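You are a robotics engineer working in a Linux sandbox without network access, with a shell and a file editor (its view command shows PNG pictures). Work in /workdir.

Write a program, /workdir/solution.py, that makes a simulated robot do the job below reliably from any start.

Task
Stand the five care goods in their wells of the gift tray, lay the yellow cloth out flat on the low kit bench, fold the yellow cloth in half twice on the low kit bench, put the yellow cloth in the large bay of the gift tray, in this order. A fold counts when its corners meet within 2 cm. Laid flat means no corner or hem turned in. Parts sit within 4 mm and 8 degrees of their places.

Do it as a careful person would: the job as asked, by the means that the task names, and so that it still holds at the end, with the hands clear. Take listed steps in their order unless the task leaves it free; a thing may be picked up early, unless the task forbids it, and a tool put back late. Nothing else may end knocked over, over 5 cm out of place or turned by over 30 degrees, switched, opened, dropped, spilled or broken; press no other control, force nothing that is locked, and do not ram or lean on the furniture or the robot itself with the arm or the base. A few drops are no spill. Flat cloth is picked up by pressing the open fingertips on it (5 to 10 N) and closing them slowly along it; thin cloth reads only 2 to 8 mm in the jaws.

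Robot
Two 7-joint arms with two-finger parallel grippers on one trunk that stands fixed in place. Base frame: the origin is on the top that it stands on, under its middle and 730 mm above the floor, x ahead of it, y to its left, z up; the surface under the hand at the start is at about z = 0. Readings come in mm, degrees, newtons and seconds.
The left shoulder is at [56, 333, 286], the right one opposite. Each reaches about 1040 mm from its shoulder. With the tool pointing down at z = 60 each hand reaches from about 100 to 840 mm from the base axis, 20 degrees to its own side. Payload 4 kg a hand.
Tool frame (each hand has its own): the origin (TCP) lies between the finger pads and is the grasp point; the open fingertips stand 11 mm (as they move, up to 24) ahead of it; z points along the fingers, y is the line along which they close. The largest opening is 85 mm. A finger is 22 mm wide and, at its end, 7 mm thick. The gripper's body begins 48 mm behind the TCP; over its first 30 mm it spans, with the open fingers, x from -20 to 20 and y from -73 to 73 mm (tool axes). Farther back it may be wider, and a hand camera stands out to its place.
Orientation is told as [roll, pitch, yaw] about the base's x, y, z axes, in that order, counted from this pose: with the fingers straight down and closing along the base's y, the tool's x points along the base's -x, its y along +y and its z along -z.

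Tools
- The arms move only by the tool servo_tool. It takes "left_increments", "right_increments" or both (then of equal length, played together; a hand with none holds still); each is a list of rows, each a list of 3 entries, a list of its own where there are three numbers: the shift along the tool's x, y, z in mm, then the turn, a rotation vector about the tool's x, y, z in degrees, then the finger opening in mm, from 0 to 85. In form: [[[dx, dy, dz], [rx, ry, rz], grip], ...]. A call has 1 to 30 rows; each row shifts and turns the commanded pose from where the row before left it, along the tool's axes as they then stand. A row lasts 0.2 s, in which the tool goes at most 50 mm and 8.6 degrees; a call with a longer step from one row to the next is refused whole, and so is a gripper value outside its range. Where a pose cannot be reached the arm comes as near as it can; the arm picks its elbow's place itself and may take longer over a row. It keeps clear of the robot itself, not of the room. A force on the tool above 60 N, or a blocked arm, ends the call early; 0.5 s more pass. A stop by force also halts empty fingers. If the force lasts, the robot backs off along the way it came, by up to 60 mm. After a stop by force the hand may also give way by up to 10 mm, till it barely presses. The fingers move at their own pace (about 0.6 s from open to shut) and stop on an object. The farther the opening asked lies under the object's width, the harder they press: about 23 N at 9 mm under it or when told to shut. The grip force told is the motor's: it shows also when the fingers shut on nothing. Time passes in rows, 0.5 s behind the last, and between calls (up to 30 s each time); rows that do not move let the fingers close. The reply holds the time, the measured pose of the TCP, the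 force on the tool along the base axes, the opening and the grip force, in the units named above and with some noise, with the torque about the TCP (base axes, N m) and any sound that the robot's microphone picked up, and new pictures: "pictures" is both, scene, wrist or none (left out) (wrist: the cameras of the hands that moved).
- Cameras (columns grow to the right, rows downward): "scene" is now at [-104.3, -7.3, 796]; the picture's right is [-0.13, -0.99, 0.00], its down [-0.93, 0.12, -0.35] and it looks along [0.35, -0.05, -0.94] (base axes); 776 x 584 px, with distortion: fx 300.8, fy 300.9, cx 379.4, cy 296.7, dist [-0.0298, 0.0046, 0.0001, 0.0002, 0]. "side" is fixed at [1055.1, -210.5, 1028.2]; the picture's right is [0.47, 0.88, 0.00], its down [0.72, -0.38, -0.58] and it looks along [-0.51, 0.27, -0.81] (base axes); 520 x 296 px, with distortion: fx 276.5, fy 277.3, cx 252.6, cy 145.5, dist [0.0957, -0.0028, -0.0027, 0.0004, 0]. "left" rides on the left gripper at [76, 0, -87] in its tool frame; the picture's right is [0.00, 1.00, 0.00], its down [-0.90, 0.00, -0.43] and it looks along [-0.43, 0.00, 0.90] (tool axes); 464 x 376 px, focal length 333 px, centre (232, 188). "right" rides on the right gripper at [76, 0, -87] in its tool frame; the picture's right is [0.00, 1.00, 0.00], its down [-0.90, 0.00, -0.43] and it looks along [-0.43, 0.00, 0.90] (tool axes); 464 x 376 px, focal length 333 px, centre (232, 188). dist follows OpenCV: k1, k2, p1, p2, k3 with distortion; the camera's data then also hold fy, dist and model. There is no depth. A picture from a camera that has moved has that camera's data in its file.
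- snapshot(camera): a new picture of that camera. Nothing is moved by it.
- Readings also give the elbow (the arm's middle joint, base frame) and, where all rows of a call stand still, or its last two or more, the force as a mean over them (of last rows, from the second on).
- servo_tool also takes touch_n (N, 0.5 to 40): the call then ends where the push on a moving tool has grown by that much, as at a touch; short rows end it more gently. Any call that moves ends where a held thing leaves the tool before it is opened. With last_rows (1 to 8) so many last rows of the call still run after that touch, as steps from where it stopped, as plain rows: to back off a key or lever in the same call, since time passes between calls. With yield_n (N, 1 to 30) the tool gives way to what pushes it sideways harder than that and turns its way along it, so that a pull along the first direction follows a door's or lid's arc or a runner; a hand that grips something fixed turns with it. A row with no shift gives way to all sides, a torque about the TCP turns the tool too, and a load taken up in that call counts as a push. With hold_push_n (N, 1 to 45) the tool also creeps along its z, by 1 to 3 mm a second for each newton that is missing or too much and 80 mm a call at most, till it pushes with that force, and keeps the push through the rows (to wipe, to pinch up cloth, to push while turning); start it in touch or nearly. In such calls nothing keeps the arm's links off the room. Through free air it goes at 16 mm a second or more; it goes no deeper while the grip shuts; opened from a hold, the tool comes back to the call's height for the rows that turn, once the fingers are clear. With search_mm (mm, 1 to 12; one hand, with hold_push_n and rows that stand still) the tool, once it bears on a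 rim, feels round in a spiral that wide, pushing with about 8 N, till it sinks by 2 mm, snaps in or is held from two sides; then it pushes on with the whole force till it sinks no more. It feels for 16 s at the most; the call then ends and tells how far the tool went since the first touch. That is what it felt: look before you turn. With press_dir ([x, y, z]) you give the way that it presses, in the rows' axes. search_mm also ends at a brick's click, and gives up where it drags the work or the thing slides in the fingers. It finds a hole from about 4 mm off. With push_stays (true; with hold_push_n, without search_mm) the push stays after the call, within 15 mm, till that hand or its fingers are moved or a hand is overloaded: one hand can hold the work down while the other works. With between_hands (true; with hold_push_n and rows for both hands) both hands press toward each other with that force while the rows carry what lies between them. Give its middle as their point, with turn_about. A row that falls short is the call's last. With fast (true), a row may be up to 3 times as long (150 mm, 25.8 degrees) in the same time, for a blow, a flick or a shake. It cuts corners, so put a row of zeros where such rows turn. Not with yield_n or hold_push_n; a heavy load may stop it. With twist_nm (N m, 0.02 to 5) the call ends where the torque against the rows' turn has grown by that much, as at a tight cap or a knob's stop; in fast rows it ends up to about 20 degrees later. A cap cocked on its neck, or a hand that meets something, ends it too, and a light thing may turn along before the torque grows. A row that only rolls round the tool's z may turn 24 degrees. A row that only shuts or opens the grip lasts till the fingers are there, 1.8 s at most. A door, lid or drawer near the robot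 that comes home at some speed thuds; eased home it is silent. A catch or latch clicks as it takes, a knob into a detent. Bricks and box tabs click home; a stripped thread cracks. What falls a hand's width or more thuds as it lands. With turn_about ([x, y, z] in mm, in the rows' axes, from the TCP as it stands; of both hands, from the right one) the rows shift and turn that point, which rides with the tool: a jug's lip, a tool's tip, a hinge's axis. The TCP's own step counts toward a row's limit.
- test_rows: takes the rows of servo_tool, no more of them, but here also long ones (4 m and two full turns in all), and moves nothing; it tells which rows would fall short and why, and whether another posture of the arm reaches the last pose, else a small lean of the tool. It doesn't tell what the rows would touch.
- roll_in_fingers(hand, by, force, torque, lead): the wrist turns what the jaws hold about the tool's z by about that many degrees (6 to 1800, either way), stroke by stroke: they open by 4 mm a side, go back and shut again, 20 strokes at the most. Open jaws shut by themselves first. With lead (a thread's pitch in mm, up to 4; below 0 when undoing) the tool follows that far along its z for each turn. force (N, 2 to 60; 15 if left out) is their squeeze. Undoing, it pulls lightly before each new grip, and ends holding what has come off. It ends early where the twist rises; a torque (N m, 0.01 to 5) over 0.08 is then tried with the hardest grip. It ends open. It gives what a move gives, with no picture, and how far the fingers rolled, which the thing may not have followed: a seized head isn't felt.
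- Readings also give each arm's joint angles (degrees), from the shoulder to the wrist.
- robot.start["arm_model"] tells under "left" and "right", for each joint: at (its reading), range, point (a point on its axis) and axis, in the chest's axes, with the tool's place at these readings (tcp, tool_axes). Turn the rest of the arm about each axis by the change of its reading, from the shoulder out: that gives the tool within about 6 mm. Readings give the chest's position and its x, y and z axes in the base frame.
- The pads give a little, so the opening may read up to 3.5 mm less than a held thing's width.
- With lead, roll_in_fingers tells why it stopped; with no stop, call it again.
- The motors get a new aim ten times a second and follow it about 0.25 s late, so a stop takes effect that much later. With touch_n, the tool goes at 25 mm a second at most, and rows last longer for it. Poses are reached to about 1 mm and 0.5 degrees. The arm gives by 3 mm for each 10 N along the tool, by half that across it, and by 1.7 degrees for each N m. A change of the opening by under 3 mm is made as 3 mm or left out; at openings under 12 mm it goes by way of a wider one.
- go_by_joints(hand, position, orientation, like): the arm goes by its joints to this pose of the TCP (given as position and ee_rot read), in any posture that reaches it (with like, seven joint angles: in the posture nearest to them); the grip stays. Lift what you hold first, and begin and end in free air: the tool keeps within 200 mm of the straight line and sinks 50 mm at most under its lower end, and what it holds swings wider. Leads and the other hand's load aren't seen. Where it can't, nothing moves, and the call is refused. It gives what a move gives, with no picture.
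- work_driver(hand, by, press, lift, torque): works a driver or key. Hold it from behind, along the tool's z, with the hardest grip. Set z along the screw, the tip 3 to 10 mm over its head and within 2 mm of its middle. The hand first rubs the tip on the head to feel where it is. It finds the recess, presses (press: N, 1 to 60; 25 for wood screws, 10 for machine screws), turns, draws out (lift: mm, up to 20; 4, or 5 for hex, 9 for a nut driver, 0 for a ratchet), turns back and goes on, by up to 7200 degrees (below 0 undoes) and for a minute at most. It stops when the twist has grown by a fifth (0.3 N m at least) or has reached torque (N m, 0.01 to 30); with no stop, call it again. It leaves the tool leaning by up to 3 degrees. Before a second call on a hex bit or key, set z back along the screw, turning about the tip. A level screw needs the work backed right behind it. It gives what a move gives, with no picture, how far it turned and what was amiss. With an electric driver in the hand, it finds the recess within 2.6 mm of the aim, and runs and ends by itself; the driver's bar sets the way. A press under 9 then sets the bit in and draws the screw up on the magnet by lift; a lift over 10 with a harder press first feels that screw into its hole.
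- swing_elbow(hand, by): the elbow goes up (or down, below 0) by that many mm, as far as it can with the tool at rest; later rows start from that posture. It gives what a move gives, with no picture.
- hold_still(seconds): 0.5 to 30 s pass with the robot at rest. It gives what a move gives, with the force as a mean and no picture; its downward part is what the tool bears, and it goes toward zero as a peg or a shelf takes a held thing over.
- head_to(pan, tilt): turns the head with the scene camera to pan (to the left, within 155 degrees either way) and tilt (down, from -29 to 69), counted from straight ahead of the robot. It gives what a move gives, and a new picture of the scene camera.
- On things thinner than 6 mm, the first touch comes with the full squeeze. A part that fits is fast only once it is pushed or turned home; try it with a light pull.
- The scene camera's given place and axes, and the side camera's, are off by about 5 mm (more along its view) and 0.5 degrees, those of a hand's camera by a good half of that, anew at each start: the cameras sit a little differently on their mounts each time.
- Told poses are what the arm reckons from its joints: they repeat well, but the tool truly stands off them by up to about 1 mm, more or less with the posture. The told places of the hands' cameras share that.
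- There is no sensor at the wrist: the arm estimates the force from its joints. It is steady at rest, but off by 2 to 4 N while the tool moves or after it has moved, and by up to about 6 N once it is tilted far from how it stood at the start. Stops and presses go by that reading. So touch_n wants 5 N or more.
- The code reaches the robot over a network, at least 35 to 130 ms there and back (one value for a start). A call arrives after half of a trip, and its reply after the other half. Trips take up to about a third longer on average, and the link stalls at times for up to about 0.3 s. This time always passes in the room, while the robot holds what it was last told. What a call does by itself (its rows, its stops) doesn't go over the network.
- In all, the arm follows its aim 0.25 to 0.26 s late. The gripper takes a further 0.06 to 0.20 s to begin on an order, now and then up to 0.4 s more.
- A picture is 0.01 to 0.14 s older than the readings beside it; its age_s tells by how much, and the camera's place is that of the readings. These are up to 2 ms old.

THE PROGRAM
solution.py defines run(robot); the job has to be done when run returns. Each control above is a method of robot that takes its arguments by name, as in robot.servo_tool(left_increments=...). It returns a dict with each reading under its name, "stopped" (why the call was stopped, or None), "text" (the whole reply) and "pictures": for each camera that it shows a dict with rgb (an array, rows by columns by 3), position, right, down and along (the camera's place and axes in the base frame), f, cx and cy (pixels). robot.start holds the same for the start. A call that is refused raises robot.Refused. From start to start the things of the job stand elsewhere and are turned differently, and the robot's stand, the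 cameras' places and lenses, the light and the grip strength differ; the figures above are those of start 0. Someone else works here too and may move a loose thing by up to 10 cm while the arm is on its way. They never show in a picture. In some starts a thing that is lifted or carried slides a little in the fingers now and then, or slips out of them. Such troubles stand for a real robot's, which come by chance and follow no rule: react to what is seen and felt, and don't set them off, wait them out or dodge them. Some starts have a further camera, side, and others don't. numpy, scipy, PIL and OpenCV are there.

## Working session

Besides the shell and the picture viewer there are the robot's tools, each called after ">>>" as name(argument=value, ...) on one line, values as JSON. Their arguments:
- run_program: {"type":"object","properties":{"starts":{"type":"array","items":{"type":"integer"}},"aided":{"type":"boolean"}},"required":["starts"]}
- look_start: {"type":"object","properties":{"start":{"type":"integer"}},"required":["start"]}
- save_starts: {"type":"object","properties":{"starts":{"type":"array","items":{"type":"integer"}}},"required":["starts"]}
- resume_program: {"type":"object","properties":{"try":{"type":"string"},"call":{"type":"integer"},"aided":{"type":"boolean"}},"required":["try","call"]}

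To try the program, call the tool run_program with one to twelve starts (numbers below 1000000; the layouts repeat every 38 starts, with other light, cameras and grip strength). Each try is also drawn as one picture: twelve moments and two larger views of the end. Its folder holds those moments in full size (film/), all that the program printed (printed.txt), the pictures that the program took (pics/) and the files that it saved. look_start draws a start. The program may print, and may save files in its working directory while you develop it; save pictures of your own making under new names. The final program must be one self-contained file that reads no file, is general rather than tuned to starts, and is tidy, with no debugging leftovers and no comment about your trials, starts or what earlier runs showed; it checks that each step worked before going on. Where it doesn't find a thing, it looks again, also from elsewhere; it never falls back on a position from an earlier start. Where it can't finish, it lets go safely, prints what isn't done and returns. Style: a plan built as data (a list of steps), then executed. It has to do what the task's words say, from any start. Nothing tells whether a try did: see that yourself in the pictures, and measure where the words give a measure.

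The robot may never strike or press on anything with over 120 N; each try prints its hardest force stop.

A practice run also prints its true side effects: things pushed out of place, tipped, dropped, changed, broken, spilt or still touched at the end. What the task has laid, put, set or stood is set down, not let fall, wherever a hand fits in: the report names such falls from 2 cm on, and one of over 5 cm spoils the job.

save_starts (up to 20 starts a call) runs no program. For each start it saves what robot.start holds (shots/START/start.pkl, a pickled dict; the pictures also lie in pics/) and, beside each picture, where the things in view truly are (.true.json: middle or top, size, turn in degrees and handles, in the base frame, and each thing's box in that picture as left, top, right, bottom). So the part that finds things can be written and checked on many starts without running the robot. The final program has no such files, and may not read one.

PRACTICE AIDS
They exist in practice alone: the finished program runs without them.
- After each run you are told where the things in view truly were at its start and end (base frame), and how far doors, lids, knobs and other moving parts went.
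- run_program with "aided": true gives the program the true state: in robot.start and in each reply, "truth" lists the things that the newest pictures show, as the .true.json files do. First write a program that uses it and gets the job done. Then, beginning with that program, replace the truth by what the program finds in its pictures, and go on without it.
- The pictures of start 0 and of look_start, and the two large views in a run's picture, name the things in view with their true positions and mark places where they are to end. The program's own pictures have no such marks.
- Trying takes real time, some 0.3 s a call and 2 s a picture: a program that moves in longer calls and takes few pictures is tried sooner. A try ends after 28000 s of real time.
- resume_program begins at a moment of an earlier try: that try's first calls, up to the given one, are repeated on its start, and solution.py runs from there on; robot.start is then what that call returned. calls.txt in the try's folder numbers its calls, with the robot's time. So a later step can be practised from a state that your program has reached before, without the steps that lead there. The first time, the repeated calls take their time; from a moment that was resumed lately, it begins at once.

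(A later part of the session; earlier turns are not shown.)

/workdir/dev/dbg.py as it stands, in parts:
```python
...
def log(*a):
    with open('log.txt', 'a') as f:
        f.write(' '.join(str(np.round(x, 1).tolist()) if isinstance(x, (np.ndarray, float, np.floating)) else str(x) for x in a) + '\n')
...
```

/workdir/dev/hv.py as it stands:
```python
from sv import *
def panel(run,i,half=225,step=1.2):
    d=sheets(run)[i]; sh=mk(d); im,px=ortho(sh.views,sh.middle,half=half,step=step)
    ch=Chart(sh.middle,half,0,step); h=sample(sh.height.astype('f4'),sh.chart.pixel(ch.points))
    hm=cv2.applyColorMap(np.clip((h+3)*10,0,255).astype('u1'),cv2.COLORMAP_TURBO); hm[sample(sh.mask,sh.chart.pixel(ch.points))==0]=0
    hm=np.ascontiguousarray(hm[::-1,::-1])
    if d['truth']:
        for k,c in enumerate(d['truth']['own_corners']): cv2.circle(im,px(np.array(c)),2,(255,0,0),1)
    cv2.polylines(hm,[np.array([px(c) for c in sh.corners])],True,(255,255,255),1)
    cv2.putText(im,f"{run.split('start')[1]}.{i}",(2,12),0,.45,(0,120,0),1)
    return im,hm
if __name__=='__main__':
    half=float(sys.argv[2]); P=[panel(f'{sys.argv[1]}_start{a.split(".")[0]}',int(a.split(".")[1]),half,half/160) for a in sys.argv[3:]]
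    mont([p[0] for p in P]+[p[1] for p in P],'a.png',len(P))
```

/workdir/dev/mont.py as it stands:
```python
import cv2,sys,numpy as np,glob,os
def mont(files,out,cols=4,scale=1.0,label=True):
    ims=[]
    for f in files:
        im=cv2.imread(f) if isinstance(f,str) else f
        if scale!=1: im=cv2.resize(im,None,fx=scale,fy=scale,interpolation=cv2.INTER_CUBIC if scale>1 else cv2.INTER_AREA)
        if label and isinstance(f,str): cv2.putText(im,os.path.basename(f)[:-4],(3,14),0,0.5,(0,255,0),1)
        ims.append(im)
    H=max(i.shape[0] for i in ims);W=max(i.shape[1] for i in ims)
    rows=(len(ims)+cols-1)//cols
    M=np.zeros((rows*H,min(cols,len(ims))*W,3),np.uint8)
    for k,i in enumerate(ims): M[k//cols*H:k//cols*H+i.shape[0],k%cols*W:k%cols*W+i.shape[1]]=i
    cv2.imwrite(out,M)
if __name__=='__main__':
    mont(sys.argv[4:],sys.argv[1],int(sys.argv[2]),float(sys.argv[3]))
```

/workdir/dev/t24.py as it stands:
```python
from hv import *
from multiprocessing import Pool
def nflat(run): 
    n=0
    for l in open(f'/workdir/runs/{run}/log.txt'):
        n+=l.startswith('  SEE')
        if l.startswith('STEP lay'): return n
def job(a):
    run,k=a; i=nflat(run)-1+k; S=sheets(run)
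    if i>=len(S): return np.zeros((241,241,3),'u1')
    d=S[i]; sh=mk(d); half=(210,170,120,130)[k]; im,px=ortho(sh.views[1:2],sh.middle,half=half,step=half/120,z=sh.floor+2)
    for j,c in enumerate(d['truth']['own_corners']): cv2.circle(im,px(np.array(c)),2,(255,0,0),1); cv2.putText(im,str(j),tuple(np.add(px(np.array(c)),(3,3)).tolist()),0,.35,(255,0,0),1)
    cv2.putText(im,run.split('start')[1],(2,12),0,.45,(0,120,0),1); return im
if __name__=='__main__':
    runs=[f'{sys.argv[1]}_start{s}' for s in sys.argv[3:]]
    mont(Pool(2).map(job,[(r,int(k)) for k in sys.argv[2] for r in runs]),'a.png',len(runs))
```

>>> run_program(starts=[0,3,5,6,14,17,22,30,9,20,1,2], aided=true)

```text
start 0: the program ran to its end; ended at 291 s after 93 calls; force stops 0; side effects: none; picture: runs/022_start0/film.png
truly, at the start (base frame, mm): tin of table wax middle [458.0, 497.0, 22.0], turned 179.0 degrees; small oil bottle middle [564.0, 493.0, 17.0], turned -140.0 degrees; turned wax dauber middle [375.0, 619.0, 36.0], turned 57.0 degrees; blue filler stick middle [345.0, 651.0, 33.0], turned -49.0 degrees; red rubbing block middle [421.0, 690.0, 24.0], turned -90.0 degrees; yellow cloth middle [648.0, 372.0, 18.0], its own corners [[719.0, 419.0, 1.0], [616.0, 445.0, 1.0], [555.0, 298.0, 1.0], [738.0, 358.0, 5.0]], 29% lying open; low kit bench top [304.0, 92.0, 0.0], turned -135.0 degrees; large bay of the gift tray top [297.0, 396.0, 6.0], turned -135.0 degrees; care goods board middle [426.0, 592.0, 10.0], turned -136.0 degrees; gift tray middle [322.0, 371.0, 13.0], turned -135.0 degrees
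truly, at the end (base frame, mm): tin of table wax middle [458.0, 497.0, 22.0], turned 179.0 degrees; small oil bottle middle [564.0, 493.0, 17.0], turned -140.0 degrees; turned wax dauber middle [375.0, 619.0, 36.0], turned 57.0 degrees; blue filler stick middle [345.0, 651.0, 33.0], turned -49.0 degrees; red rubbing block middle [421.0, 690.0, 24.0], turned -90.0 degrees; yellow cloth middle [297.0, 406.0, 16.0], its own corners [[302.0, 496.0, 8.0], [300.0, 499.0, 17.0], [298.0, 505.0, 29.0], [295.0, 491.0, 7.0]], 23% lying open; low kit bench top [304.0, 92.0, 0.0], turned -135.0 degrees; large bay of the gift tray top [297.0, 396.0, 6.0], turned -135.0 degrees; gift tray middle [322.0, 371.0, 13.0], turned -135.0 degrees; care goods board middle [426.0, 592.0, 10.0], turned -136.0 degrees; rough oak board middle [42.0, -651.0, 61.0], turned 45.0 degrees
True [423, 11, 18, 26]

start 3: the program ran to its end; ended at 255 s after 87 calls; force stops 0; side effects: none; picture: runs/022_start3/film.png
truly, at the start (base frame, mm): tin of table wax middle [402.0, 505.0, 22.0], turned 16.0 degrees; small oil bottle middle [583.0, 576.0, 42.0], turned -30.0 degrees; turned wax dauber middle [328.0, 576.0, 36.0], turned -167.0 degrees; blue filler stick middle [521.0, 589.0, 33.0], turned -27.0 degrees; red rubbing block middle [477.0, 638.0, 24.0], turned -1.0 degrees; yellow cloth middle [650.0, 428.0, 19.0], its own corners [[725.0, 500.0, 1.0], [608.0, 488.0, 1.0], [572.0, 379.0, 13.0], [763.0, 394.0, 3.0]], 29% lying open; low kit bench top [304.0, 92.0, 0.0], turned -135.0 degrees; large bay of the gift tray top [297.0, 396.0, 6.0], turned -135.0 degrees; care goods board middle [435.0, 583.0, 10.0], turned -135.0 degrees; gift tray middle [322.0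, 371.0, 13.0], turned -135.0 degrees
truly, at the end (base frame, mm): tin of table wax middle [402.0, 505.0, 22.0], turned 16.0 degrees; small oil bottle middle [583.0, 576.0, 42.0], turned -30.0 degrees; turned wax dauber middle [328.0, 576.0, 36.0], turned -167.0 degrees; blue filler stick middle [521.0, 589.0, 33.0], turned -27.0 degrees; red rubbing block middle [477.0, 638.0, 24.0], turned -1.0 degrees; yellow cloth middle [404.0, -21.0, 2.0], its own corners [[532.0, -116.0, 1.0], [246.0, -55.0, 1.0], [241.0, -53.0, 1.0], [528.0, -128.0, 2.0]], 51% lying open; low kit bench top [304.0, 92.0, 0.0], turned -135.0 degrees; large bay of the gift tray top [297.0, 396.0, 6.0], turned -135.0 degrees; gift tray middle [322.0, 371.0, 13.0], turned -135.0 degrees
False [418, 13]

start 5: the program ran to its end; ended at 257 s after 84 calls; force stops 0; side effects: none; picture: runs/022_start5/film.png
truly, at the start (base frame, mm): tin of table wax middle [481.0, 463.0, 19.0], turned 117.0 degrees; small oil bottle middle [463.0, 719.0, 42.0], turned 158.0 degrees; turned wax dauber middle [472.0, 581.0, 36.0], turned 100.0 degrees; blue filler stick middle [370.0, 538.0, 33.0], turned 68.0 degrees; red rubbing block middle [509.0, 655.0, 15.0], turned -136.0 degrees; yellow cloth middle [671.0, 348.0, 14.0], its own corners [[759.0, 429.0, 1.0], [618.0, 421.0, 1.0], [557.0, 255.0, 2.0], [739.0, 310.0, 1.0]], 37% lying open; low kit bench top [304.0, 92.0, 0.0], turned -135.0 degrees; large bay of the gift tray top [297.0, 396.0, 6.0], turned -135.0 degrees; care goods board middle [436.0, 576.0, 10.0], turned -133.0 degrees; gift tray middle [322.0, 371.0, 13.0], turned -135.0 degrees
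truly, at the end (base frame, mm): tin of table wax middle [481.0, 463.0, 19.0], turned 117.0 degrees; small oil bottle middle [463.0, 719.0, 42.0], turned 158.0 degrees; turned wax dauber middle [472.0, 581.0, 36.0], turned 100.0 degrees; blue filler stick middle [370.0, 538.0, 33.0], turned 68.0 degrees; red rubbing block middle [509.0, 655.0, 15.0], turned -136.0 degrees; yellow cloth middle [408.0, -48.0, 7.0], its own corners [[304.0, -78.0, 11.0], [311.0, -51.0, 1.0], [356.0, 44.0, 1.0], [350.0, 38.0, 10.0]], 30% lying open; low kit bench top [304.0, 92.0, 0.0], turned -135.0 degrees; large bay of the gift tray top [297.0, 396.0, 6.0], turned -135.0 degrees; rough oak board middle [42.0, -651.0, 61.0], turned 45.0 degrees; banding parts board middle [361.0, -134.0, -214.0], turned -135.0 degrees; oak pressure bar middle [424.0, -198.0, -205.0], turned -135.0 degrees; gift tray middle [322.0, 371.0, 13.0], turned -135.0 degrees
False [419, 10, 133]

start 6: the program ran to its end; ended at 475 s after 152 calls; force stops 0; side effects: care flannel is still touched; picture: runs/022_start6/film.png
truly, at the start (base frame, mm): tin of table wax middle [399.0, 472.0, 22.0], turned -136.0 degrees; small oil bottle middle [473.0, 539.0, 51.0], turned -136.0 degrees; turned wax dauber middle [436.0, 624.0, 36.0], turned -24.0 degrees; blue filler stick middle [337.0, 490.0, 33.0], turned -134.0 degrees; red rubbing block middle [335.0, 650.0, 22.0], turned 24.0 degrees; yellow cloth middle [636.0, 311.0, 16.0], its own corners [[719.0, 371.0, 5.0], [583.0, 370.0, 1.0], [580.0, 312.0, 31.0], [718.0, 260.0, 5.0]], 22% lying open; low kit bench top [269.0, 57.0, 0.0], turned -135.0 degrees; large bay of the gift tray top [262.0, 361.0, 6.0], turned -135.0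 degrees; care goods board middle [390.0, 551.0, 10.0], turned -136.0 degrees; gift tray middle [286.0, 336.0, 13.0], turned -135.0 degrees
truly, at the end (base frame, mm): tin of table wax middle [399.0, 472.0, 22.0], turned -136.0 degrees; small oil bottle middle [473.0, 539.0, 51.0], turned -136.0 degrees; turned wax dauber middle [436.0, 624.0, 36.0], turned -24.0 degrees; blue filler stick middle [337.0, 490.0, 33.0], turned -134.0 degrees; red rubbing block middle [335.0, 650.0, 22.0], turned 24.0 degrees; yellow cloth middle [128.0, 380.0, 99.0], its own corners [[135.0, 361.0, 20.0], [147.0, 393.0, 119.0], [198.0, 419.0, 11.0], [188.0, 415.0, 7.0]], 11% lying open; low kit bench top [269.0, 57.0, 0.0], turned -135.0 degrees; large bay of the gift tray top [262.0, 361.0, 6.0], turned -135.0 degrees; gift tray middle [286.0, 336.0, 13.0], turned -135.0 degrees; care goods board middle [390.0, 551.0, 10.0], turned -136.0 degrees; rough oak board middle [7.0, -686.0, 61.0], turned 45.0 degrees
True [421, 7, 12, 122]

start 14: the program ran to its end; ended at 356 s after 118 calls; force stops 0; side effects: none; picture: runs/022_start14/film.png
truly, at the start (base frame, mm): tin of table wax middle [557.0, 553.0, 22.0], turned -173.0 degrees; small oil bottle middle [480.0, 637.0, 51.0], turned 32.0 degrees; turned wax dauber middle [366.0, 563.0, 36.0], turned 142.0 degrees; blue filler stick middle [399.0, 597.0, 33.0], turned 3.0 degrees; red rubbing block middle [434.0, 700.0, 21.0], turned -158.0 degrees; yellow cloth middle [623.0, 375.0, 15.0], its own corners [[701.0, 450.0, 3.0], [584.0, 419.0, 1.0], [522.0, 288.0, 1.0], [747.0, 353.0, 3.0]], 35% lying open; low kit bench top [304.0, 92.0, 0.0], turned -135.0 degrees; large bay of the gift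 tray top [297.0, 396.0, 6.0], turned -135.0 degrees; care goods board middle [448.0, 566.0, 10.0], turned -142.0 degrees; gift tray middle [322.0, 371.0, 13.0], turned -135.0 degrees
truly, at the end (base frame, mm): tin of table wax middle [557.0, 553.0, 22.0], turned -173.0 degrees; small oil bottle middle [480.0, 637.0, 51.0], turned 32.0 degrees; turned wax dauber middle [366.0, 563.0, 36.0], turned 142.0 degrees; blue filler stick middle [399.0, 597.0, 33.0], turned 3.0 degrees; red rubbing block middle [434.0, 700.0, 21.0], turned -158.0 degrees; yellow cloth middle [286.0, 293.0, 19.0], its own corners [[325.0, 169.0, 1.0], [253.0, 291.0, 1.0], [300.0, 499.0, 14.0], [186.0, 246.0, 1.0]], 37% lying open; low kit bench top [304.0, 92.0, 0.0], turned -135.0 degrees; large bay of the gift tray top [297.0, 396.0, 6.0], turned -135.0 degrees; gift tray middle [322.0, 371.0, 13.0], turned -135.0 degrees; rough oak board middle [42.0, -651.0, 61.0], turned 45.0 degrees; care goods board middle [448.0, 566.0, 10.0], turned -142.0 degrees
True [420, 11, 28, 331]

start 17: the program ran to its end; ended at 310 s after 103 calls; force stops 0; side effects: none; picture: runs/022_start17/film.png
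truly, at the start (base frame, mm): tin of table wax middle [409.0, 514.0, 22.0], turned 29.0 degrees; small oil bottle middle [583.0, 581.0, 42.0], turned 27.0 degrees; turned wax dauber middle [505.0, 413.0, 14.0], turned 48.0 degrees; blue filler stick middle [464.0, 598.0, 33.0], turned -136.0 degrees; red rubbing block middle [542.0, 646.0, 13.0], turned 23.0 degrees; yellow cloth middle [634.0, 384.0, 16.0], its own corners [[715.0, 446.0, 1.0], [596.0, 433.0, 1.0], [519.0, 257.0, 1.0], [715.0, 322.0, 2.0]], 37% lying open; low kit bench top [304.0, 92.0, 0.0], turned -135.0 degrees; large bay of the gift tray top [297.0, 396.0, 6.0], turned -135.0 degrees; gift tray middle [322.0, 371.0, 13.0], turned -135.0 degrees; care goods board middle [437.0, 578.0, 10.0], turned -136.0 degrees
truly, at the end (base frame, mm): tin of table wax middle [409.0, 514.0, 22.0], turned 29.0 degrees; small oil bottle middle [583.0, 581.0, 42.0], turned 27.0 degrees; turned wax dauber middle [505.0, 413.0, 14.0], turned 48.0 degrees; blue filler stick middle [464.0, 598.0, 33.0], turned -136.0 degrees; red rubbing block middle [542.0, 646.0, 13.0], turned 23.0 degrees; yellow cloth middle [276.0, 398.0, 20.0], its own corners [[386.0, 393.0, 21.0], [387.0, 399.0, 15.0], [388.0, 403.0, 13.0], [287.0, 416.0, 7.0]], 21% lying open; low kit bench top [304.0, 92.0, 0.0], turned -135.0 degrees; large bay of the gift tray top [297.0, 396.0, 6.0], turned -135.0 degrees; gift tray middle [322.0, 371.0, 13.0], turned -135.0 degrees; care goods board middle [437.0, 578.0, 10.0], turned -136.0 degrees; rough oak board middle [42.0, -651.0, 61.0], turned 45.0 degrees
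True [419, 5, 18, 103]

start 22: the program ran to its end; ended at 260 s after 86 calls; force stops 0; side effects: none; picture: runs/022_start22/film.png
truly, at the start (base frame, mm): tin of table wax middle [482.0, 480.0, 19.0], turned 155.0 degrees; small oil bottle middle [604.0, 614.0, 17.0], turned -63.0 degrees; turned wax dauber middle [430.0, 684.0, 36.0], turned -168.0 degrees; blue filler stick middle [478.0, 585.0, 33.0], turned -44.0 degrees; red rubbing block middle [384.0, 508.0, 21.0], turned 57.0 degrees; yellow cloth middle [647.0, 413.0, 16.0], its own corners [[700.0, 495.0, 1.0], [602.0, 433.0, 1.0], [579.0, 312.0, 1.0], [767.0, 420.0, 2.0]], 32% lying open; low kit bench top [304.0, 92.0, 0.0], turned -135.0 degrees; large bay of the gift tray top [297.0, 396.0, 6.0], turned -135.0 degrees; care goods board middle [447.0, 589.0, 10.0], turned -150.0 degrees; gift tray middle [322.0, 371.0, 13.0], turned -135.0 degrees
truly, at the end (base frame, mm): tin of table wax middle [482.0, 480.0, 19.0], turned 155.0 degrees; small oil bottle middle [604.0, 614.0, 17.0], turned -63.0 degrees; turned wax dauber middle [430.0, 684.0, 36.0], turned -168.0 degrees; blue filler stick middle [478.0, 585.0, 33.0], turned -44.0 degrees; red rubbing block middle [384.0, 508.0, 21.0], turned 57.0 degrees; yellow cloth middle [405.0, -51.0, 5.0], its own corners [[395.0, 52.0, 1.0], [326.0, 11.0, 3.0], [314.0, 3.0, 1.0], [411.0, 10.0, 1.0]], 30% lying open; low kit bench top [304.0, 92.0, 0.0], turned -135.0 degrees; large bay of the gift tray top [297.0, 396.0, 6.0], turned -135.0 degrees; rough oak board middle [42.0, -651.0, 61.0], turned 45.0 degrees; banding parts board middle [361.0, -134.0, -214.0], turned -135.0 degrees; oak pressure bar middle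 [424.0, -198.0, -205.0], turned -135.0 degrees; gift tray middle [322.0, 371.0, 13.0], turned -135.0 degrees
False [418, 5, 97]

start 30: the program ran to its end; ended at 313 s after 105 calls; force stops 0; side effects: none; picture: runs/022_start30/film.png
truly, at the start (base frame, mm): tin of table wax middle [452.0, 464.0, 22.0], turned 153.0 degrees; small oil bottle middle [571.0, 590.0, 42.0], turned -30.0 degrees; turned wax dauber middle [392.0, 604.0, 36.0], turned -70.0 degrees; blue filler stick middle [494.0, 670.0, 24.0], turned 117.0 degrees; red rubbing block middle [296.0, 617.0, 13.0], turned -17.0 degrees; yellow cloth middle [667.0, 394.0, 18.0], its own corners [[714.0, 469.0, 1.0], [629.0, 400.0, 1.0], [611.0, 295.0, 1.0], [769.0, 431.0, 3.0]], 31% lying open; low kit bench top [304.0, 92.0, 0.0], turned -135.0 degrees; large bay of the gift tray top [297.0, 396.0, 6.0], turned -135.0 degrees; care goods board middle [435.0, 570.0, 10.0], turned -134.0 degrees; gift tray middle [322.0, 371.0, 13.0], turned -135.0 degrees
truly, at the end (base frame, mm): tin of table wax middle [452.0, 464.0, 22.0], turned 153.0 degrees; small oil bottle middle [571.0, 590.0, 42.0], turned -30.0 degrees; turned wax dauber middle [392.0, 604.0, 36.0], turned -70.0 degrees; blue filler stick middle [494.0, 670.0, 24.0], turned 117.0 degrees; red rubbing block middle [296.0, 617.0, 13.0], turned -17.0 degrees; yellow cloth middle [281.0, 294.0, 18.0], its own corners [[280.0, 129.0, 6.0], [283.0, 250.0, 1.0], [301.0, 497.0, 7.0], [256.0, 261.0, 1.0]], 37% lying open; low kit bench top [304.0, 92.0, 0.0], turned -135.0 degrees; large bay of the gift tray top [297.0, 396.0, 6.0], turned -135.0 degrees; gift tray middle [322.0, 371.0, 13.0], turned -135.0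 degrees; care goods board middle [435.0, 570.0, 10.0], turned -134.0 degrees; rough oak board middle [42.0, -651.0, 61.0], turned 45.0 degrees
True [416, 4, 13, 369]

start 9: the program ran to its end; ended at 340 s after 110 calls; force stops 0; side effects: none; picture: runs/022_start9/film.png
truly, at the start (base frame, mm): tin of table wax middle [429.0, 494.0, 22.0], turned 15.0 degrees; small oil bottle middle [506.0, 514.0, 51.0], turned 29.0 degrees; turned wax dauber middle [390.0, 619.0, 36.0], turned 178.0 degrees; blue filler stick middle [377.0, 682.0, 24.0], turned -55.0 degrees; red rubbing block middle [336.0, 546.0, 15.0], turned -135.0 degrees; yellow cloth middle [674.0, 349.0, 16.0], its own corners [[760.0, 417.0, 2.0], [637.0, 401.0, 1.0], [556.0, 279.0, 13.0], [743.0, 306.0, 1.0]], 32% lying open; low kit bench top [304.0, 92.0, 0.0], turned -135.0 degrees; large bay of the gift tray top [297.0, 396.0, 6.0], turned -135.0 degrees; care goods board middle [448.0, 573.0, 10.0], turned -136.0 degrees; gift tray middle [322.0, 371.0, 13.0], turned -135.0 degrees
truly, at the end (base frame, mm): tin of table wax middle [429.0, 494.0, 22.0], turned 15.0 degrees; small oil bottle middle [506.0, 514.0, 51.0], turned 29.0 degrees; turned wax dauber middle [390.0, 619.0, 36.0], turned 178.0 degrees; blue filler stick middle [377.0, 682.0, 24.0], turned -55.0 degrees; red rubbing block middle [336.0, 546.0, 15.0], turned -135.0 degrees; yellow cloth middle [301.0, 399.0, 11.0], its own corners [[305.0, 500.0, 23.0], [299.0, 492.0, 28.0], [298.0, 494.0, 15.0], [303.0, 488.0, 7.0]], 25% lying open; low kit bench top [304.0, 92.0, 0.0], turned -135.0 degrees; large bay of the gift tray top [297.0, 396.0, 6.0], turned -135.0 degrees; gift tray middle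 [322.0, 371.0, 13.0], turned -135.0 degrees; care goods board middle [448.0, 573.0, 10.0], turned -136.0 degrees; rough oak board middle [42.0, -651.0, 61.0], turned 45.0 degrees
True [422, 9, 15, 22]

start 20: the program ran to its end; ended at 281 s after 92 calls; force stops 0; side effects: none; picture: runs/022_start20/film.png
truly, at the start (base frame, mm): tin of table wax middle [430.0, 420.0, 20.0], turned -70.0 degrees; small oil bottle middle [399.0, 500.0, 51.0], turned 99.0 degrees; turned wax dauber middle [357.0, 606.0, 36.0], turned -53.0 degrees; blue filler stick middle [426.0, 572.0, 33.0], turned -137.0 degrees; red rubbing block middle [468.0, 625.0, 21.0], turned -59.0 degrees; yellow cloth middle [610.0, 325.0, 23.0], its own corners [[676.0, 389.0, 3.0], [554.0, 368.0, 1.0], [533.0, 292.0, 35.0], [700.0, 286.0, 3.0]], 21% lying open; low kit bench top [269.0, 57.0, 0.0], turned -135.0 degrees; large bay of the gift tray top [262.0, 361.0, 6.0], turned -135.0 degrees; care goods board middle [404.0, 548.0, 10.0], turned -133.0 degrees; gift tray middle [286.0, 336.0, 13.0], turned -135.0 degrees
truly, at the end (base frame, mm): tin of table wax middle [430.0, 420.0, 20.0], turned -70.0 degrees; small oil bottle middle [399.0, 500.0, 51.0], turned 99.0 degrees; turned wax dauber middle [357.0, 606.0, 36.0], turned -53.0 degrees; blue filler stick middle [426.0, 572.0, 33.0], turned -137.0 degrees; red rubbing block middle [468.0, 625.0, 21.0], turned -59.0 degrees; yellow cloth middle [444.0, -33.0, 5.0], its own corners [[370.0, 6.0, 1.0], [379.0, 14.0, 1.0], [366.0, 50.0, 1.0], [366.0, 46.0, 1.0]], 29% lying open; low kit bench top [269.0, 57.0, 0.0], turned -135.0 degrees; large bay of the gift tray top [262.0, 361.0, 6.0], turned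 -135.0 degrees; rough oak board middle [7.0, -686.0, 61.0], turned 45.0 degrees; gift tray middle [286.0, 336.0, 13.0], turned -135.0 degrees; banding parts board middle [325.0, -170.0, -214.0], turned -135.0 degrees; oak pressure bar middle [389.0, -233.0, -205.0], turned -135.0 degrees
False [421, 4, 44]

start 1: the program ran to its end; ended at 426 s after 145 calls; force stops 0; side effects: none; picture: runs/022_start1/film.png
truly, at the start (base frame, mm): tin of table wax middle [405.0, 518.0, 22.0], turned 150.0 degrees; small oil bottle middle [474.0, 485.0, 51.0], turned -55.0 degrees; turned wax dauber middle [431.0, 633.0, 36.0], turned 42.0 degrees; blue filler stick middle [470.0, 543.0, 33.0], turned -91.0 degrees; red rubbing block middle [508.0, 645.0, 24.0], turned 53.0 degrees; yellow cloth middle [692.0, 358.0, 19.0], its own corners [[736.0, 421.0, 1.0], [627.0, 388.0, 1.0], [632.0, 293.0, 18.0], [782.0, 366.0, 2.0]], 26% lying open; low kit bench top [304.0, 92.0, 0.0], turned -135.0 degrees; large bay of the gift tray top [297.0, 396.0, 6.0], turned -135.0 degrees; care goods board middle [449.0, 588.0, 10.0], turned -139.0 degrees; gift tray middle [322.0, 371.0, 13.0], turned -135.0 degrees
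truly, at the end (base frame, mm): tin of table wax middle [405.0, 518.0, 22.0], turned 150.0 degrees; small oil bottle middle [474.0, 485.0, 51.0], turned -55.0 degrees; turned wax dauber middle [431.0, 633.0, 36.0], turned 42.0 degrees; blue filler stick middle [470.0, 543.0, 33.0], turned -91.0 degrees; red rubbing block middle [508.0, 645.0, 24.0], turned 53.0 degrees; yellow cloth middle [414.0, -41.0, 7.0], its own corners [[389.0, 54.0, 1.0], [398.0, 58.0, 14.0], [334.0, 24.0, 1.0], [336.0, 16.0, 1.0]], 29% lying open; low kit bench top [304.0, 92.0, 0.0], turned -135.0 degrees; large bay of the gift tray top [297.0, 396.0, 6.0], turned -135.0 degrees; rough oak board middle [42.0, -651.0, 61.0], turned 45.0 degrees; banding parts board middle [361.0, -134.0, -214.0], turned -135.0 degrees; oak pressure bar middle [424.0, -198.0, -205.0], turned -135.0 degrees; gift tray middle [322.0, 371.0, 13.0], turned -135.0 degrees
False [419, 6, 76]

start 2: the program ran to its end; ended at 347 s after 100 calls; force stops 0; side effects: none; picture: runs/022_start2/film.png
truly, at the start (base frame, mm): tin of table wax middle [483.0, 614.0, 22.0], turned -59.0 degrees; small oil bottle middle [509.0, 549.0, 51.0], turned 44.0 degrees; turned wax dauber middle [425.0, 481.0, 36.0], turned -36.0 degrees; blue filler stick middle [556.0, 608.0, 24.0], turned 62.0 degrees; red rubbing block middle [387.0, 658.0, 24.0], turned 146.0 degrees; yellow cloth middle [676.0, 375.0, 17.0], its own corners [[721.0, 432.0, 1.0], [618.0, 408.0, 1.0], [652.0, 315.0, 61.0], [770.0, 367.0, 2.0]], 29% lying open; low kit bench top [304.0, 92.0, 0.0], turned -135.0 degrees; large bay of the gift tray top [297.0, 396.0, 6.0], turned -135.0 degrees; care goods board middle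 [409.0, 581.0, 10.0], turned -137.0 degrees; gift tray middle [322.0, 371.0, 13.0], turned -135.0 degrees
truly, at the end (base frame, mm): tin of table wax middle [483.0, 614.0, 22.0], turned -59.0 degrees; small oil bottle middle [509.0, 549.0, 51.0], turned 44.0 degrees; turned wax dauber middle [425.0, 481.0, 36.0], turned -36.0 degrees; blue filler stick middle [556.0, 608.0, 24.0], turned 62.0 degrees; red rubbing block middle [387.0, 658.0, 24.0], turned 146.0 degrees; yellow cloth middle [364.0, -80.0, 12.0], its own corners [[356.0, 39.0, 2.0], [392.0, -102.0, 2.0], [350.0, -187.0, 3.0], [464.0, -56.0, 28.0]], 34% lying open; low kit bench top [304.0, 92.0, 0.0], turned -135.0 degrees; large bay of the gift tray top [297.0, 396.0, 6.0], turned -135.0 degrees; oak pressure bar middle [424.0, -198.0, -205.0], turned -135.0 degrees; banding parts board middle [361.0, -134.0, -214.0], turned -135.0 degrees; padauk banding strip middle [233.0, -262.0, -199.0], turned -45.0 degrees; rough oak board middle [42.0, -651.0, 61.0], turned 45.0 degrees; walnut banding strip middle [184.0, -311.0, -201.0], turned -45.0 degrees; maple banding strip middle [488.0, -7.0, -201.0], turned -45.0 degrees; maple banding strip middle [134.0, -361.0, -201.0], turned -45.0 degrees; walnut banding strip middle [537.0, 42.0, -201.0], turned -45.0 degrees
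False [226]
```

```bash
cd /workdir; cat > dev/st.sh <<'E'
#!/bin/bash
# stage summary: st.sh RUN starts...
r=$1; shift
for s in "$@"; do echo "== $s $(grep '^V' /workdir/runs/${r}_start$s/log.txt)"; sed -n '/STEP lay/,$p' /workdir/runs/${r}_start$s/log.txt | grep "^>\|STEP\|plan \[\|MISSED\|plan 0" | sed 's/, /,/g' | cut -c1-130; done
E
chmod +x dev/st.sh; dev/st.sh 022 0 6 30 9 5 22 20 1 | grep -v "STEP\|> shut"; cd dev;  python3 t24.py 022 23 0 6 14 17 30 9;  cp a.png b.png; python3 t24.py 022 12 5 22 20 1 3; python3 mont.py a.png 1 1 b.png a.png
```

```text
== 0 V (14, 50, 9, 4) (22, 76, 8)
  plan ['left','right'] 91 75 -90
  plan ['left','right'] 165 180 90
> z40 [[293,-151,1],[370,80,1],[360,84,1],[295,-143,7]] 0.4 [3.6,3.2]
> up [[317,-47,32],[327,-48,35],[320,-42,36],[318,-63,44]] 0.1 [3.6,3.2]
> laid [[316,15,1],[323,15,2],[314,16,3],[314,0,1]] 0.2 [3.6,3.2]
  plan ['left'] 136 90 0.0
> z40 [[314,11,41],[316,17,48],[308,13,61],[320,6,36]] 0.2 [5.6]
> up [[294,270,275],[299,271,278],[295,287,290],[294,260,276]] 0.1 [5.2]
> laid [[294,494,18],[299,494,21],[295,501,40],[295,485,13]] 0.2 [5.2]
== 6 V (6, 50, 14, 3) (22, 76, 8)
  plan ['left','right'] 150 165 -90
  plan ['right','left'] 75 90 -90
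> z40 [[261,-81,1],[267,-82,3],[497,-147,1],[502,-144,1]] 0.4 [4.3,2.5]
> up [[391,-125,34],[380,-123,43],[409,-121,33],[405,-119,32]] 0.1 [4.3,2.5]
> laid [[333,-127,1],[338,-125,4],[342,-119,1],[334,-117,1]] 0.3 [4.3,2.5]
  plan ['left'] -135 0 0.0
> z40 [[334,-121,56],[340,-120,51],[344,-115,36],[342,-116,37]] 0.2 [3.6]
> up [[148,359,285],[137,362,284],[126,362,275],[127,361,275]] 0.1 [4.0]
> laid [[146,360,206],[135,363,205],[123,362,197],[124,362,196]] 0.1 [3.6]
== 30 V (6, 50, 14, 3) (28, 40, 9)
  plan ['left','right'] 196 180 90
  plan ['left','right'] 90 90 -90
> z40 [[531,29,1],[527,29,3],[300,46,1],[290,38,1]] 0.4 [3.7,2.2]
> up [[424,43,34],[432,44,44],[406,52,39],[411,45,32]] 0.1 [3.7,2.2]
> laid [[349,46,1],[360,48,1],[352,56,3],[347,51,2]] 0.2 [3.7,2.2]
  plan ['left'] 132 90 0.0
> z40 [[346,47,2],[355,51,1],[346,56,38],[345,52,2]] 0.2 [1.9]
> up [[300,118,1],[288,265,41],[297,282,255],[259,253,46]] 0.1 [1.9]
> laid [[280,129,6],[283,250,1],[297,499,16],[256,261,1]] 0.4 [1.9]
== 9 V (14, 50, 9, 4) (18, 64, 8)
  plan ['right','left'] 60 90 -90
  plan ['left','right'] 180 180 90
> z40 [[331,86,1],[331,80,2],[335,-152,4],[341,-149,1]] 0.4 [4.4,2.9]
> up [[329,-19,30],[325,-18,43],[322,-42,36],[334,-35,33]] 0.1 [4.4,2.9]
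> laid [[323,35,5],[320,24,5],[322,26,4],[332,32,4]] 0.2 [3.6,2.9]
  plan ['left'] 136 90 0.0
> z40 [[324,34,54],[332,23,64],[328,28,47],[335,24,36]] 0.2 [4.0]
> up [[300,270,299],[298,265,315],[299,261,295],[300,248,290]] 0.1 [3.6]
> laid [[300,495,34],[297,484,44],[298,489,25],[300,482,15]] 0.2 [3.6]
== 5 V (14, 36, 9, 4) (18, 64, 8)
  plan ['left','right'] 195 180 90
  plan ['left','right'] 91 90 -90
> z40 [[282,26,1],[534,27,1],[532,31,1],[287,26,10]] 0.4 [2.0,2.4]
> up [[423,-35,1],[440,-22,6],[426,41,43],[398,37,47]] 0.1 [2.0,2.4]
> laid [[305,-78,12],[312,-51,1],[356,44,1],[349,37,10]] 0.3 [2.0,2.4]
== 22 V (14, 36, 9, 4) (22, 76, 8)
  plan ['left','right'] 101 75 -90
  plan ['left','right'] 165 180 90
> z40 [[367,90,1],[363,81,3],[298,-155,1],[303,-163,1]] 0.4 [2.0,2.3]
> up [[375,-48,5],[322,-25,47],[318,-60,42],[375,-57,7]] 0.1 [2.0,2.3]
> laid [[395,51,1],[326,11,3],[315,3,1],[411,10,1]] 0.3 [2.0,2.3]
== 20 V (30, 50, 9, 8) (22, 76, 8)
  plan ['left','right'] 164 165 90
  plan ['left','right'] 75 90 -90
> z40 [[554,4,1],[547,5,3],[336,79,1],[326,70,1]] 0.4 [3.5,3.5]
> up [[441,14,33],[442,19,44],[416,44,36],[428,42,33]] 0.1 [3.5,3.5]
> laid [[370,5,1],[379,13,1],[366,49,1],[366,45,1]] 0.3 [3.5,3.5]
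== 1 V (14, 36, 9, 4) (28, 40, 9)
  plan ['right','left'] 60 75 -90
  plan ['left','right'] 164 180 90
> z40 [[313,-154,1],[379,96,1],[378,95,1],[314,-144,7]] 0.4 [2.1,2.3]
> up [[380,-54,8],[387,-28,6],[333,-37,42],[334,-63,44]] 0.1 [2.1,2.3]
> laid [[389,52,1],[398,57,14],[335,23,1],[336,15,1]] 0.3 [2.1,2.3]
```

View /workdir/dev/a.png

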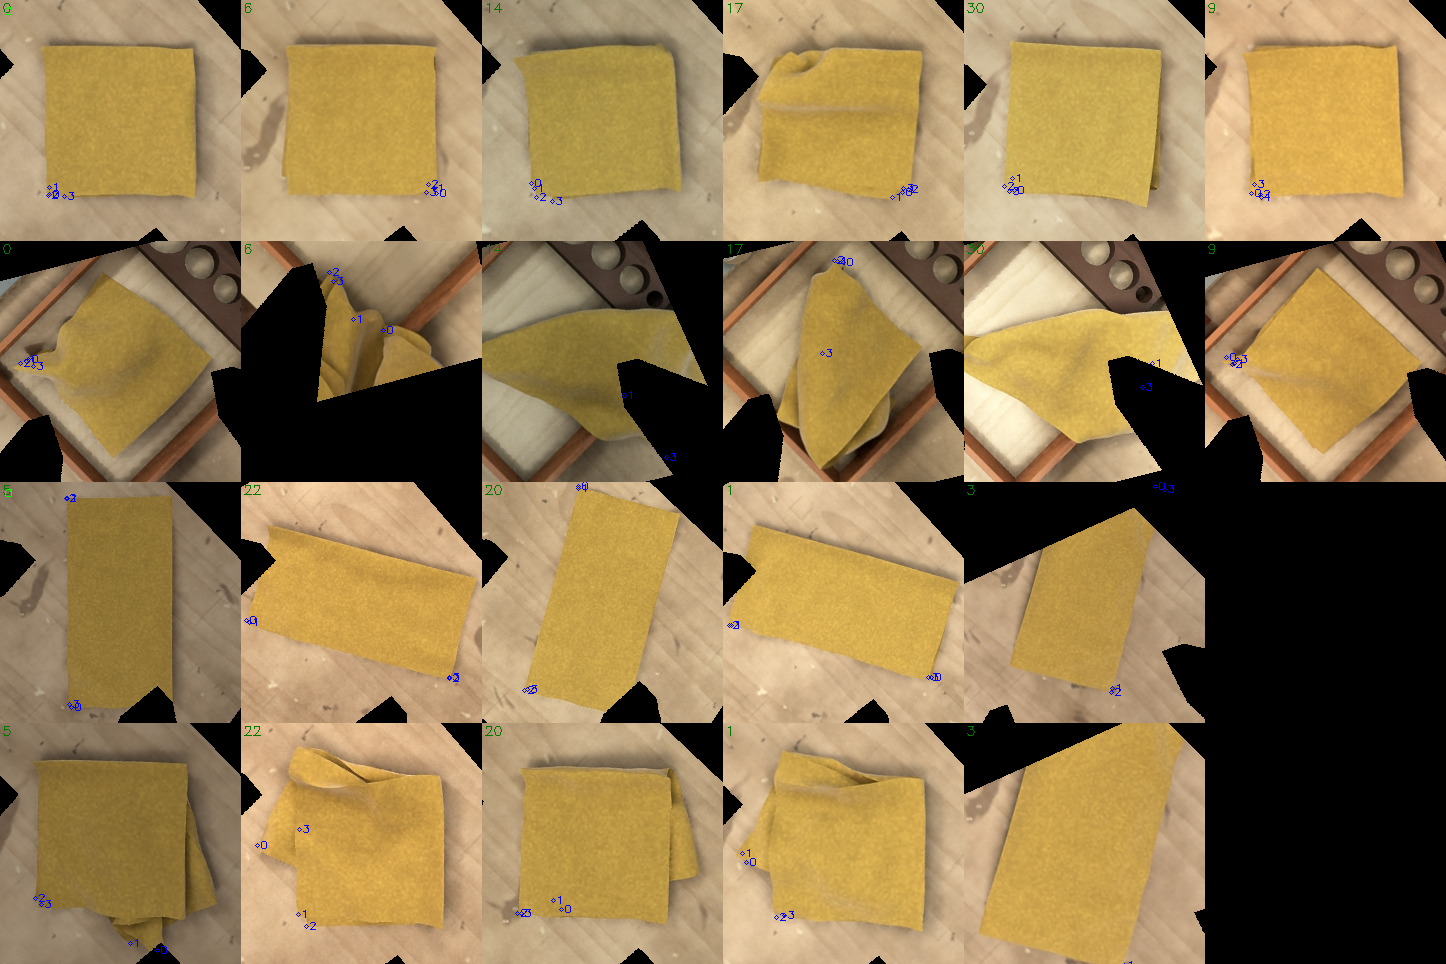

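```bash
cd /workdir
tail -22 runs/022_start6/trace.txt | cut -c1-220 | head -14; grep -v "tip\|pair\|aim\|touch\|shut\|plan" runs/022_start2/log.txt | cut -c1-120 | grep "try\|SHEET\|MISS"; tail -5 runs/022_start3/log.txt | cut -c1-150; grep -B30 "STEP fold_once" runs/022_start3/log.txt | grep "plan\|SEE\|SHEET\|misfit"| cut -c1-150; for s in 0 9 17; do ls runs/022_start$s/pics/*_left.png | tail -7 | head -5; done > /tmp/l; python3 dev/mont.py dev/a.png 5 0.6 $(cat /tmp/l)
```

```text
128 t406 |l [348,-112,14] [0,0,45] F[-2,0,2] w76.3 q[40,54,-29,88,33,47,53] ['touch_n']  stopped in row 10 (left hand): the force on the tool changed by as much as was asked; the 
129 t414 |l [348,-112,24] [0,0,45] F[-4,1,8] w4.0 q[40,53,-30,88,32,48,53] ['hold_push_n']  
130 t414 |l [348,-112,24] [0,0,45] F[-4,1,8] w4.0 q[40,53,-30,88,32,48,53]  ['left'] 
131 t416 |l [348,-110,59] [0,0,46] F[-1,0,-1] w3.6 q[39,50,-31,88,30,52,54]   
132 t416 |l [348,-110,59] [0,0,46] F[-1,0,-1] w3.6 q[39,50,-31,87,30,52,54]  ['left'] 
134 t424 |l [134,361,299] [0,-35,-180] F[8,-2,-1] w4.0 q[0,-3,8,122,4,96,6]   
135 t425 |l [134,361,299] [0,-35,-180] F[7,-2,-1] w4.0 q[0,-3,8,122,4,96,6]  ['left'] 
136 t427 |l [132,362,221] [0,-35,180] F[1,0,2] w3.6 q[0,5,8,132,4,78,6]   
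137 t428 |l [132,362,221] [0,-35,180] F[1,0,2] w3.6 q[0,5,8,132,4,78,6]  ['left'] 
138 t429 |l [133,361,221] [0,-35,180] F[2,0,1] w25.9 q[0,5,8,132,4,78,6]   
139 t430 |l [177,360,286] [0,-35,180] F[-1,0,-2] w25.6 q[1,4,7,118,4,93,6]   
140 t434 |l [270,348,189] [0,20,-58] F[-2,-1,-1] w85.3 q[20,8,6,128,15,61,-145]  ['left'] 
141 t441 |l [269,361,151] [0,9,-165] F[-2,-1,0] w85.3 q[-92,21,-102,145,42,38,-57]  ['left'] 
142 t445 |l [266,376,188] [0,21,72] F[0,-1,-1] w85.3 q[-77,77,-121,126,44,92,50]  ['left'] 
SHEET 26 [688.3, 363.7] ([[721, 432, 1], [618, 408, 1], [652, 315, 61], [770, 367, 2]], 0.29)
  try draw_out 10
SHEET 32 [419.5, -67.8] ([[379, -183, 1], [461, -108, 1], [378, 8, 3], [348, -73, 1]], 0.35)
  try draw_out 54
SHEET 32 [431.2, 16.5] ([[487, 111, 1], [373, 60, 1], [471, -59, 3], [498, 20, 1]], 0.34)
  try draw_out 49
SHEET 30 [355.9, -78.0] ([[291, -139, 2], [419, -126, 1], [315, -11, 2], [306, -123, 2]], 0.33)
  try draw_out 54
SHEET 31 [459.3, 2.4] ([[552, 27, 4], [429, 73, 1], [454, -80, 2], [522, 8, 7]], 0.34)
  try draw_out 53
SHEET 31 [354.6, -34.1] ([[252, -33, 7], [358, -110, 1], [389, 44, 3], [300, -20, 6]], 0.34)
  try shake_out 511
SHEET 30 [438.1, 27.0] ([[500, 123, 14], [423, 0, 2], [430, -87, 5], [504, 40, 3]], 0.34)
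  try hang 70
  try draw_out 40
SHEET 31 [414.5, -75.7] ([[458, 49, 2], [399, -92, 2], [453, -185, 2], [477, -72, 4]], 0.34)
  try draw_out 46
SHEET 33 [430.2, 27.9] ([[477, -93, 2], [412, 38, 2], [414, 137, 2], [351, -27, 28]], 0.36)
  try hang 66
  try draw_out 46
   tip [444.4, 43.4] 42 0.1 8.0 33.5 2
   tip [278.3, 90.8] 0 0.2 8.0 27.8 41
SHEET 37 [368.1, -14.8] ([[532, -116, 1], [246, -55, 1], [241, -53, 1], [528, -128, 2]], 0.51)
 misfit [84.2, 25.9, 23.6] [44.0, 39.5, 47.1, 32.7]
STEP fold_once False 254.7 86
  plan 0 None
  plan 945.4 [['left', 'right'], 60, 90, -90, 150]
  plan 1395.3 [['left', 'right'], 75, 90, -90, 150]
  plan 1500.0 [['left', 'right'], 90, 90, -90, 150]
  plan 696.7 [['left', 'right'], 153, 165, -90, 150]
  plan 490.8 [['right', 'left'], 63, 165, -90, 150]
  plan 696.7 [['left', 'right'], 153, 165, -90, 150]
  plan 490.8 [['right', 'left'], 63, 165, -90, 150]
  plan ['left', 'right'] 153 165 -90
  SEE [400.0, -30.0]
  SEE [368.1, -14.8]
SHEET 37 [368.1, -14.8] ([[532, -116, 1], [246, -55, 1], [241, -53, 1], [528, -128, 2]], 0.51)
 misfit [84.2, 25.9, 23.6] [44.0, 39.5, 47.1, 32.7]
```

View /workdir/dev/a.png

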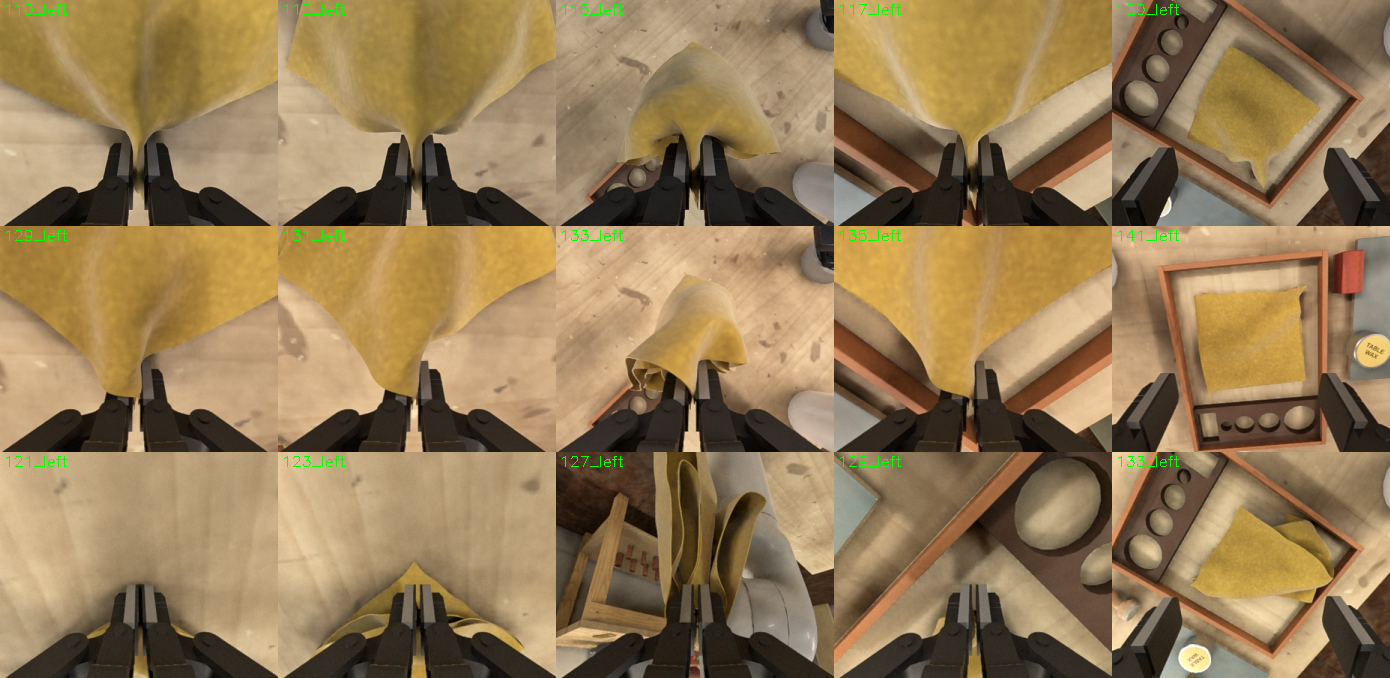

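```bash
cd /workdir/dev; python3 sv.py 022 2; cp a.png b.png; ls ../runs/022_start3/pics/*left.png | tail -6 > /tmp/l;  python3 mont.py a.png 6 0.6 $(cat /tmp/l); python3 -c "
import cv2,numpy as np
a,b=cv2.imread('a.png'),cv2.imread('b.png'); b=cv2.resize(b,None,fx=a.shape[1]/b.shape[1],fy=a.shape[1]/b.shape[1]); cv2.imwrite('a.png',np.vstack([b,a]))"; tail -9 ../runs/022_start3/trace.txt | cut -c1-160
```

```text
78 t245 |l [299,113,105] [25,0,165] F[0,0,1] w25.9 q[-21,35,-54,132,8,20,-19] |r [558,43,106] [25,0,165] F[0,0,-2] w25.9 q[43,81,-8,2,22,117,-54]   
79 t246 |r [558,43,106] [25,0,165] F[0,1,-2] w25.9 q[43,82,-8,1,22,118,-54]   
80 t247 |r [558,42,116] [24,0,165] F[1,0,0] w25.9 q[43,81,-8,1,22,118,-53]   
81 t249 |l [352,60,184] [7,-5,-156] F[0,2,0] w85.2 q[11,22,-34,110,6,48,-71]  ['left'] 
82 t250 |l [353,60,185] [7,-5,-156] F[0,2,1] w85.2 q[11,22,-34,110,6,48,-70]  ['left'] 
83 t251 |l [353,60,185] [7,-5,-156] F[0,2,1] w85.2 q[11,22,-34,110,6,48,-70]  ['left'] 
84 t253 |l [353,60,185] [7,-5,-156] F[0,2,1] w85.2 q[11,22,-34,110,6,48,-70]  ['left'] 
85 t254 |l [353,60,185] [7,-5,-156] F[0,2,1] w85.2 q[11,22,-34,110,6,48,-70]  ['left'] 
86 t255 |l [353,60,185] [7,-5,-156] F[-1,2,1] w85.2 q[11,22,-34,110,6,48,-70]  ['left'] 
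```

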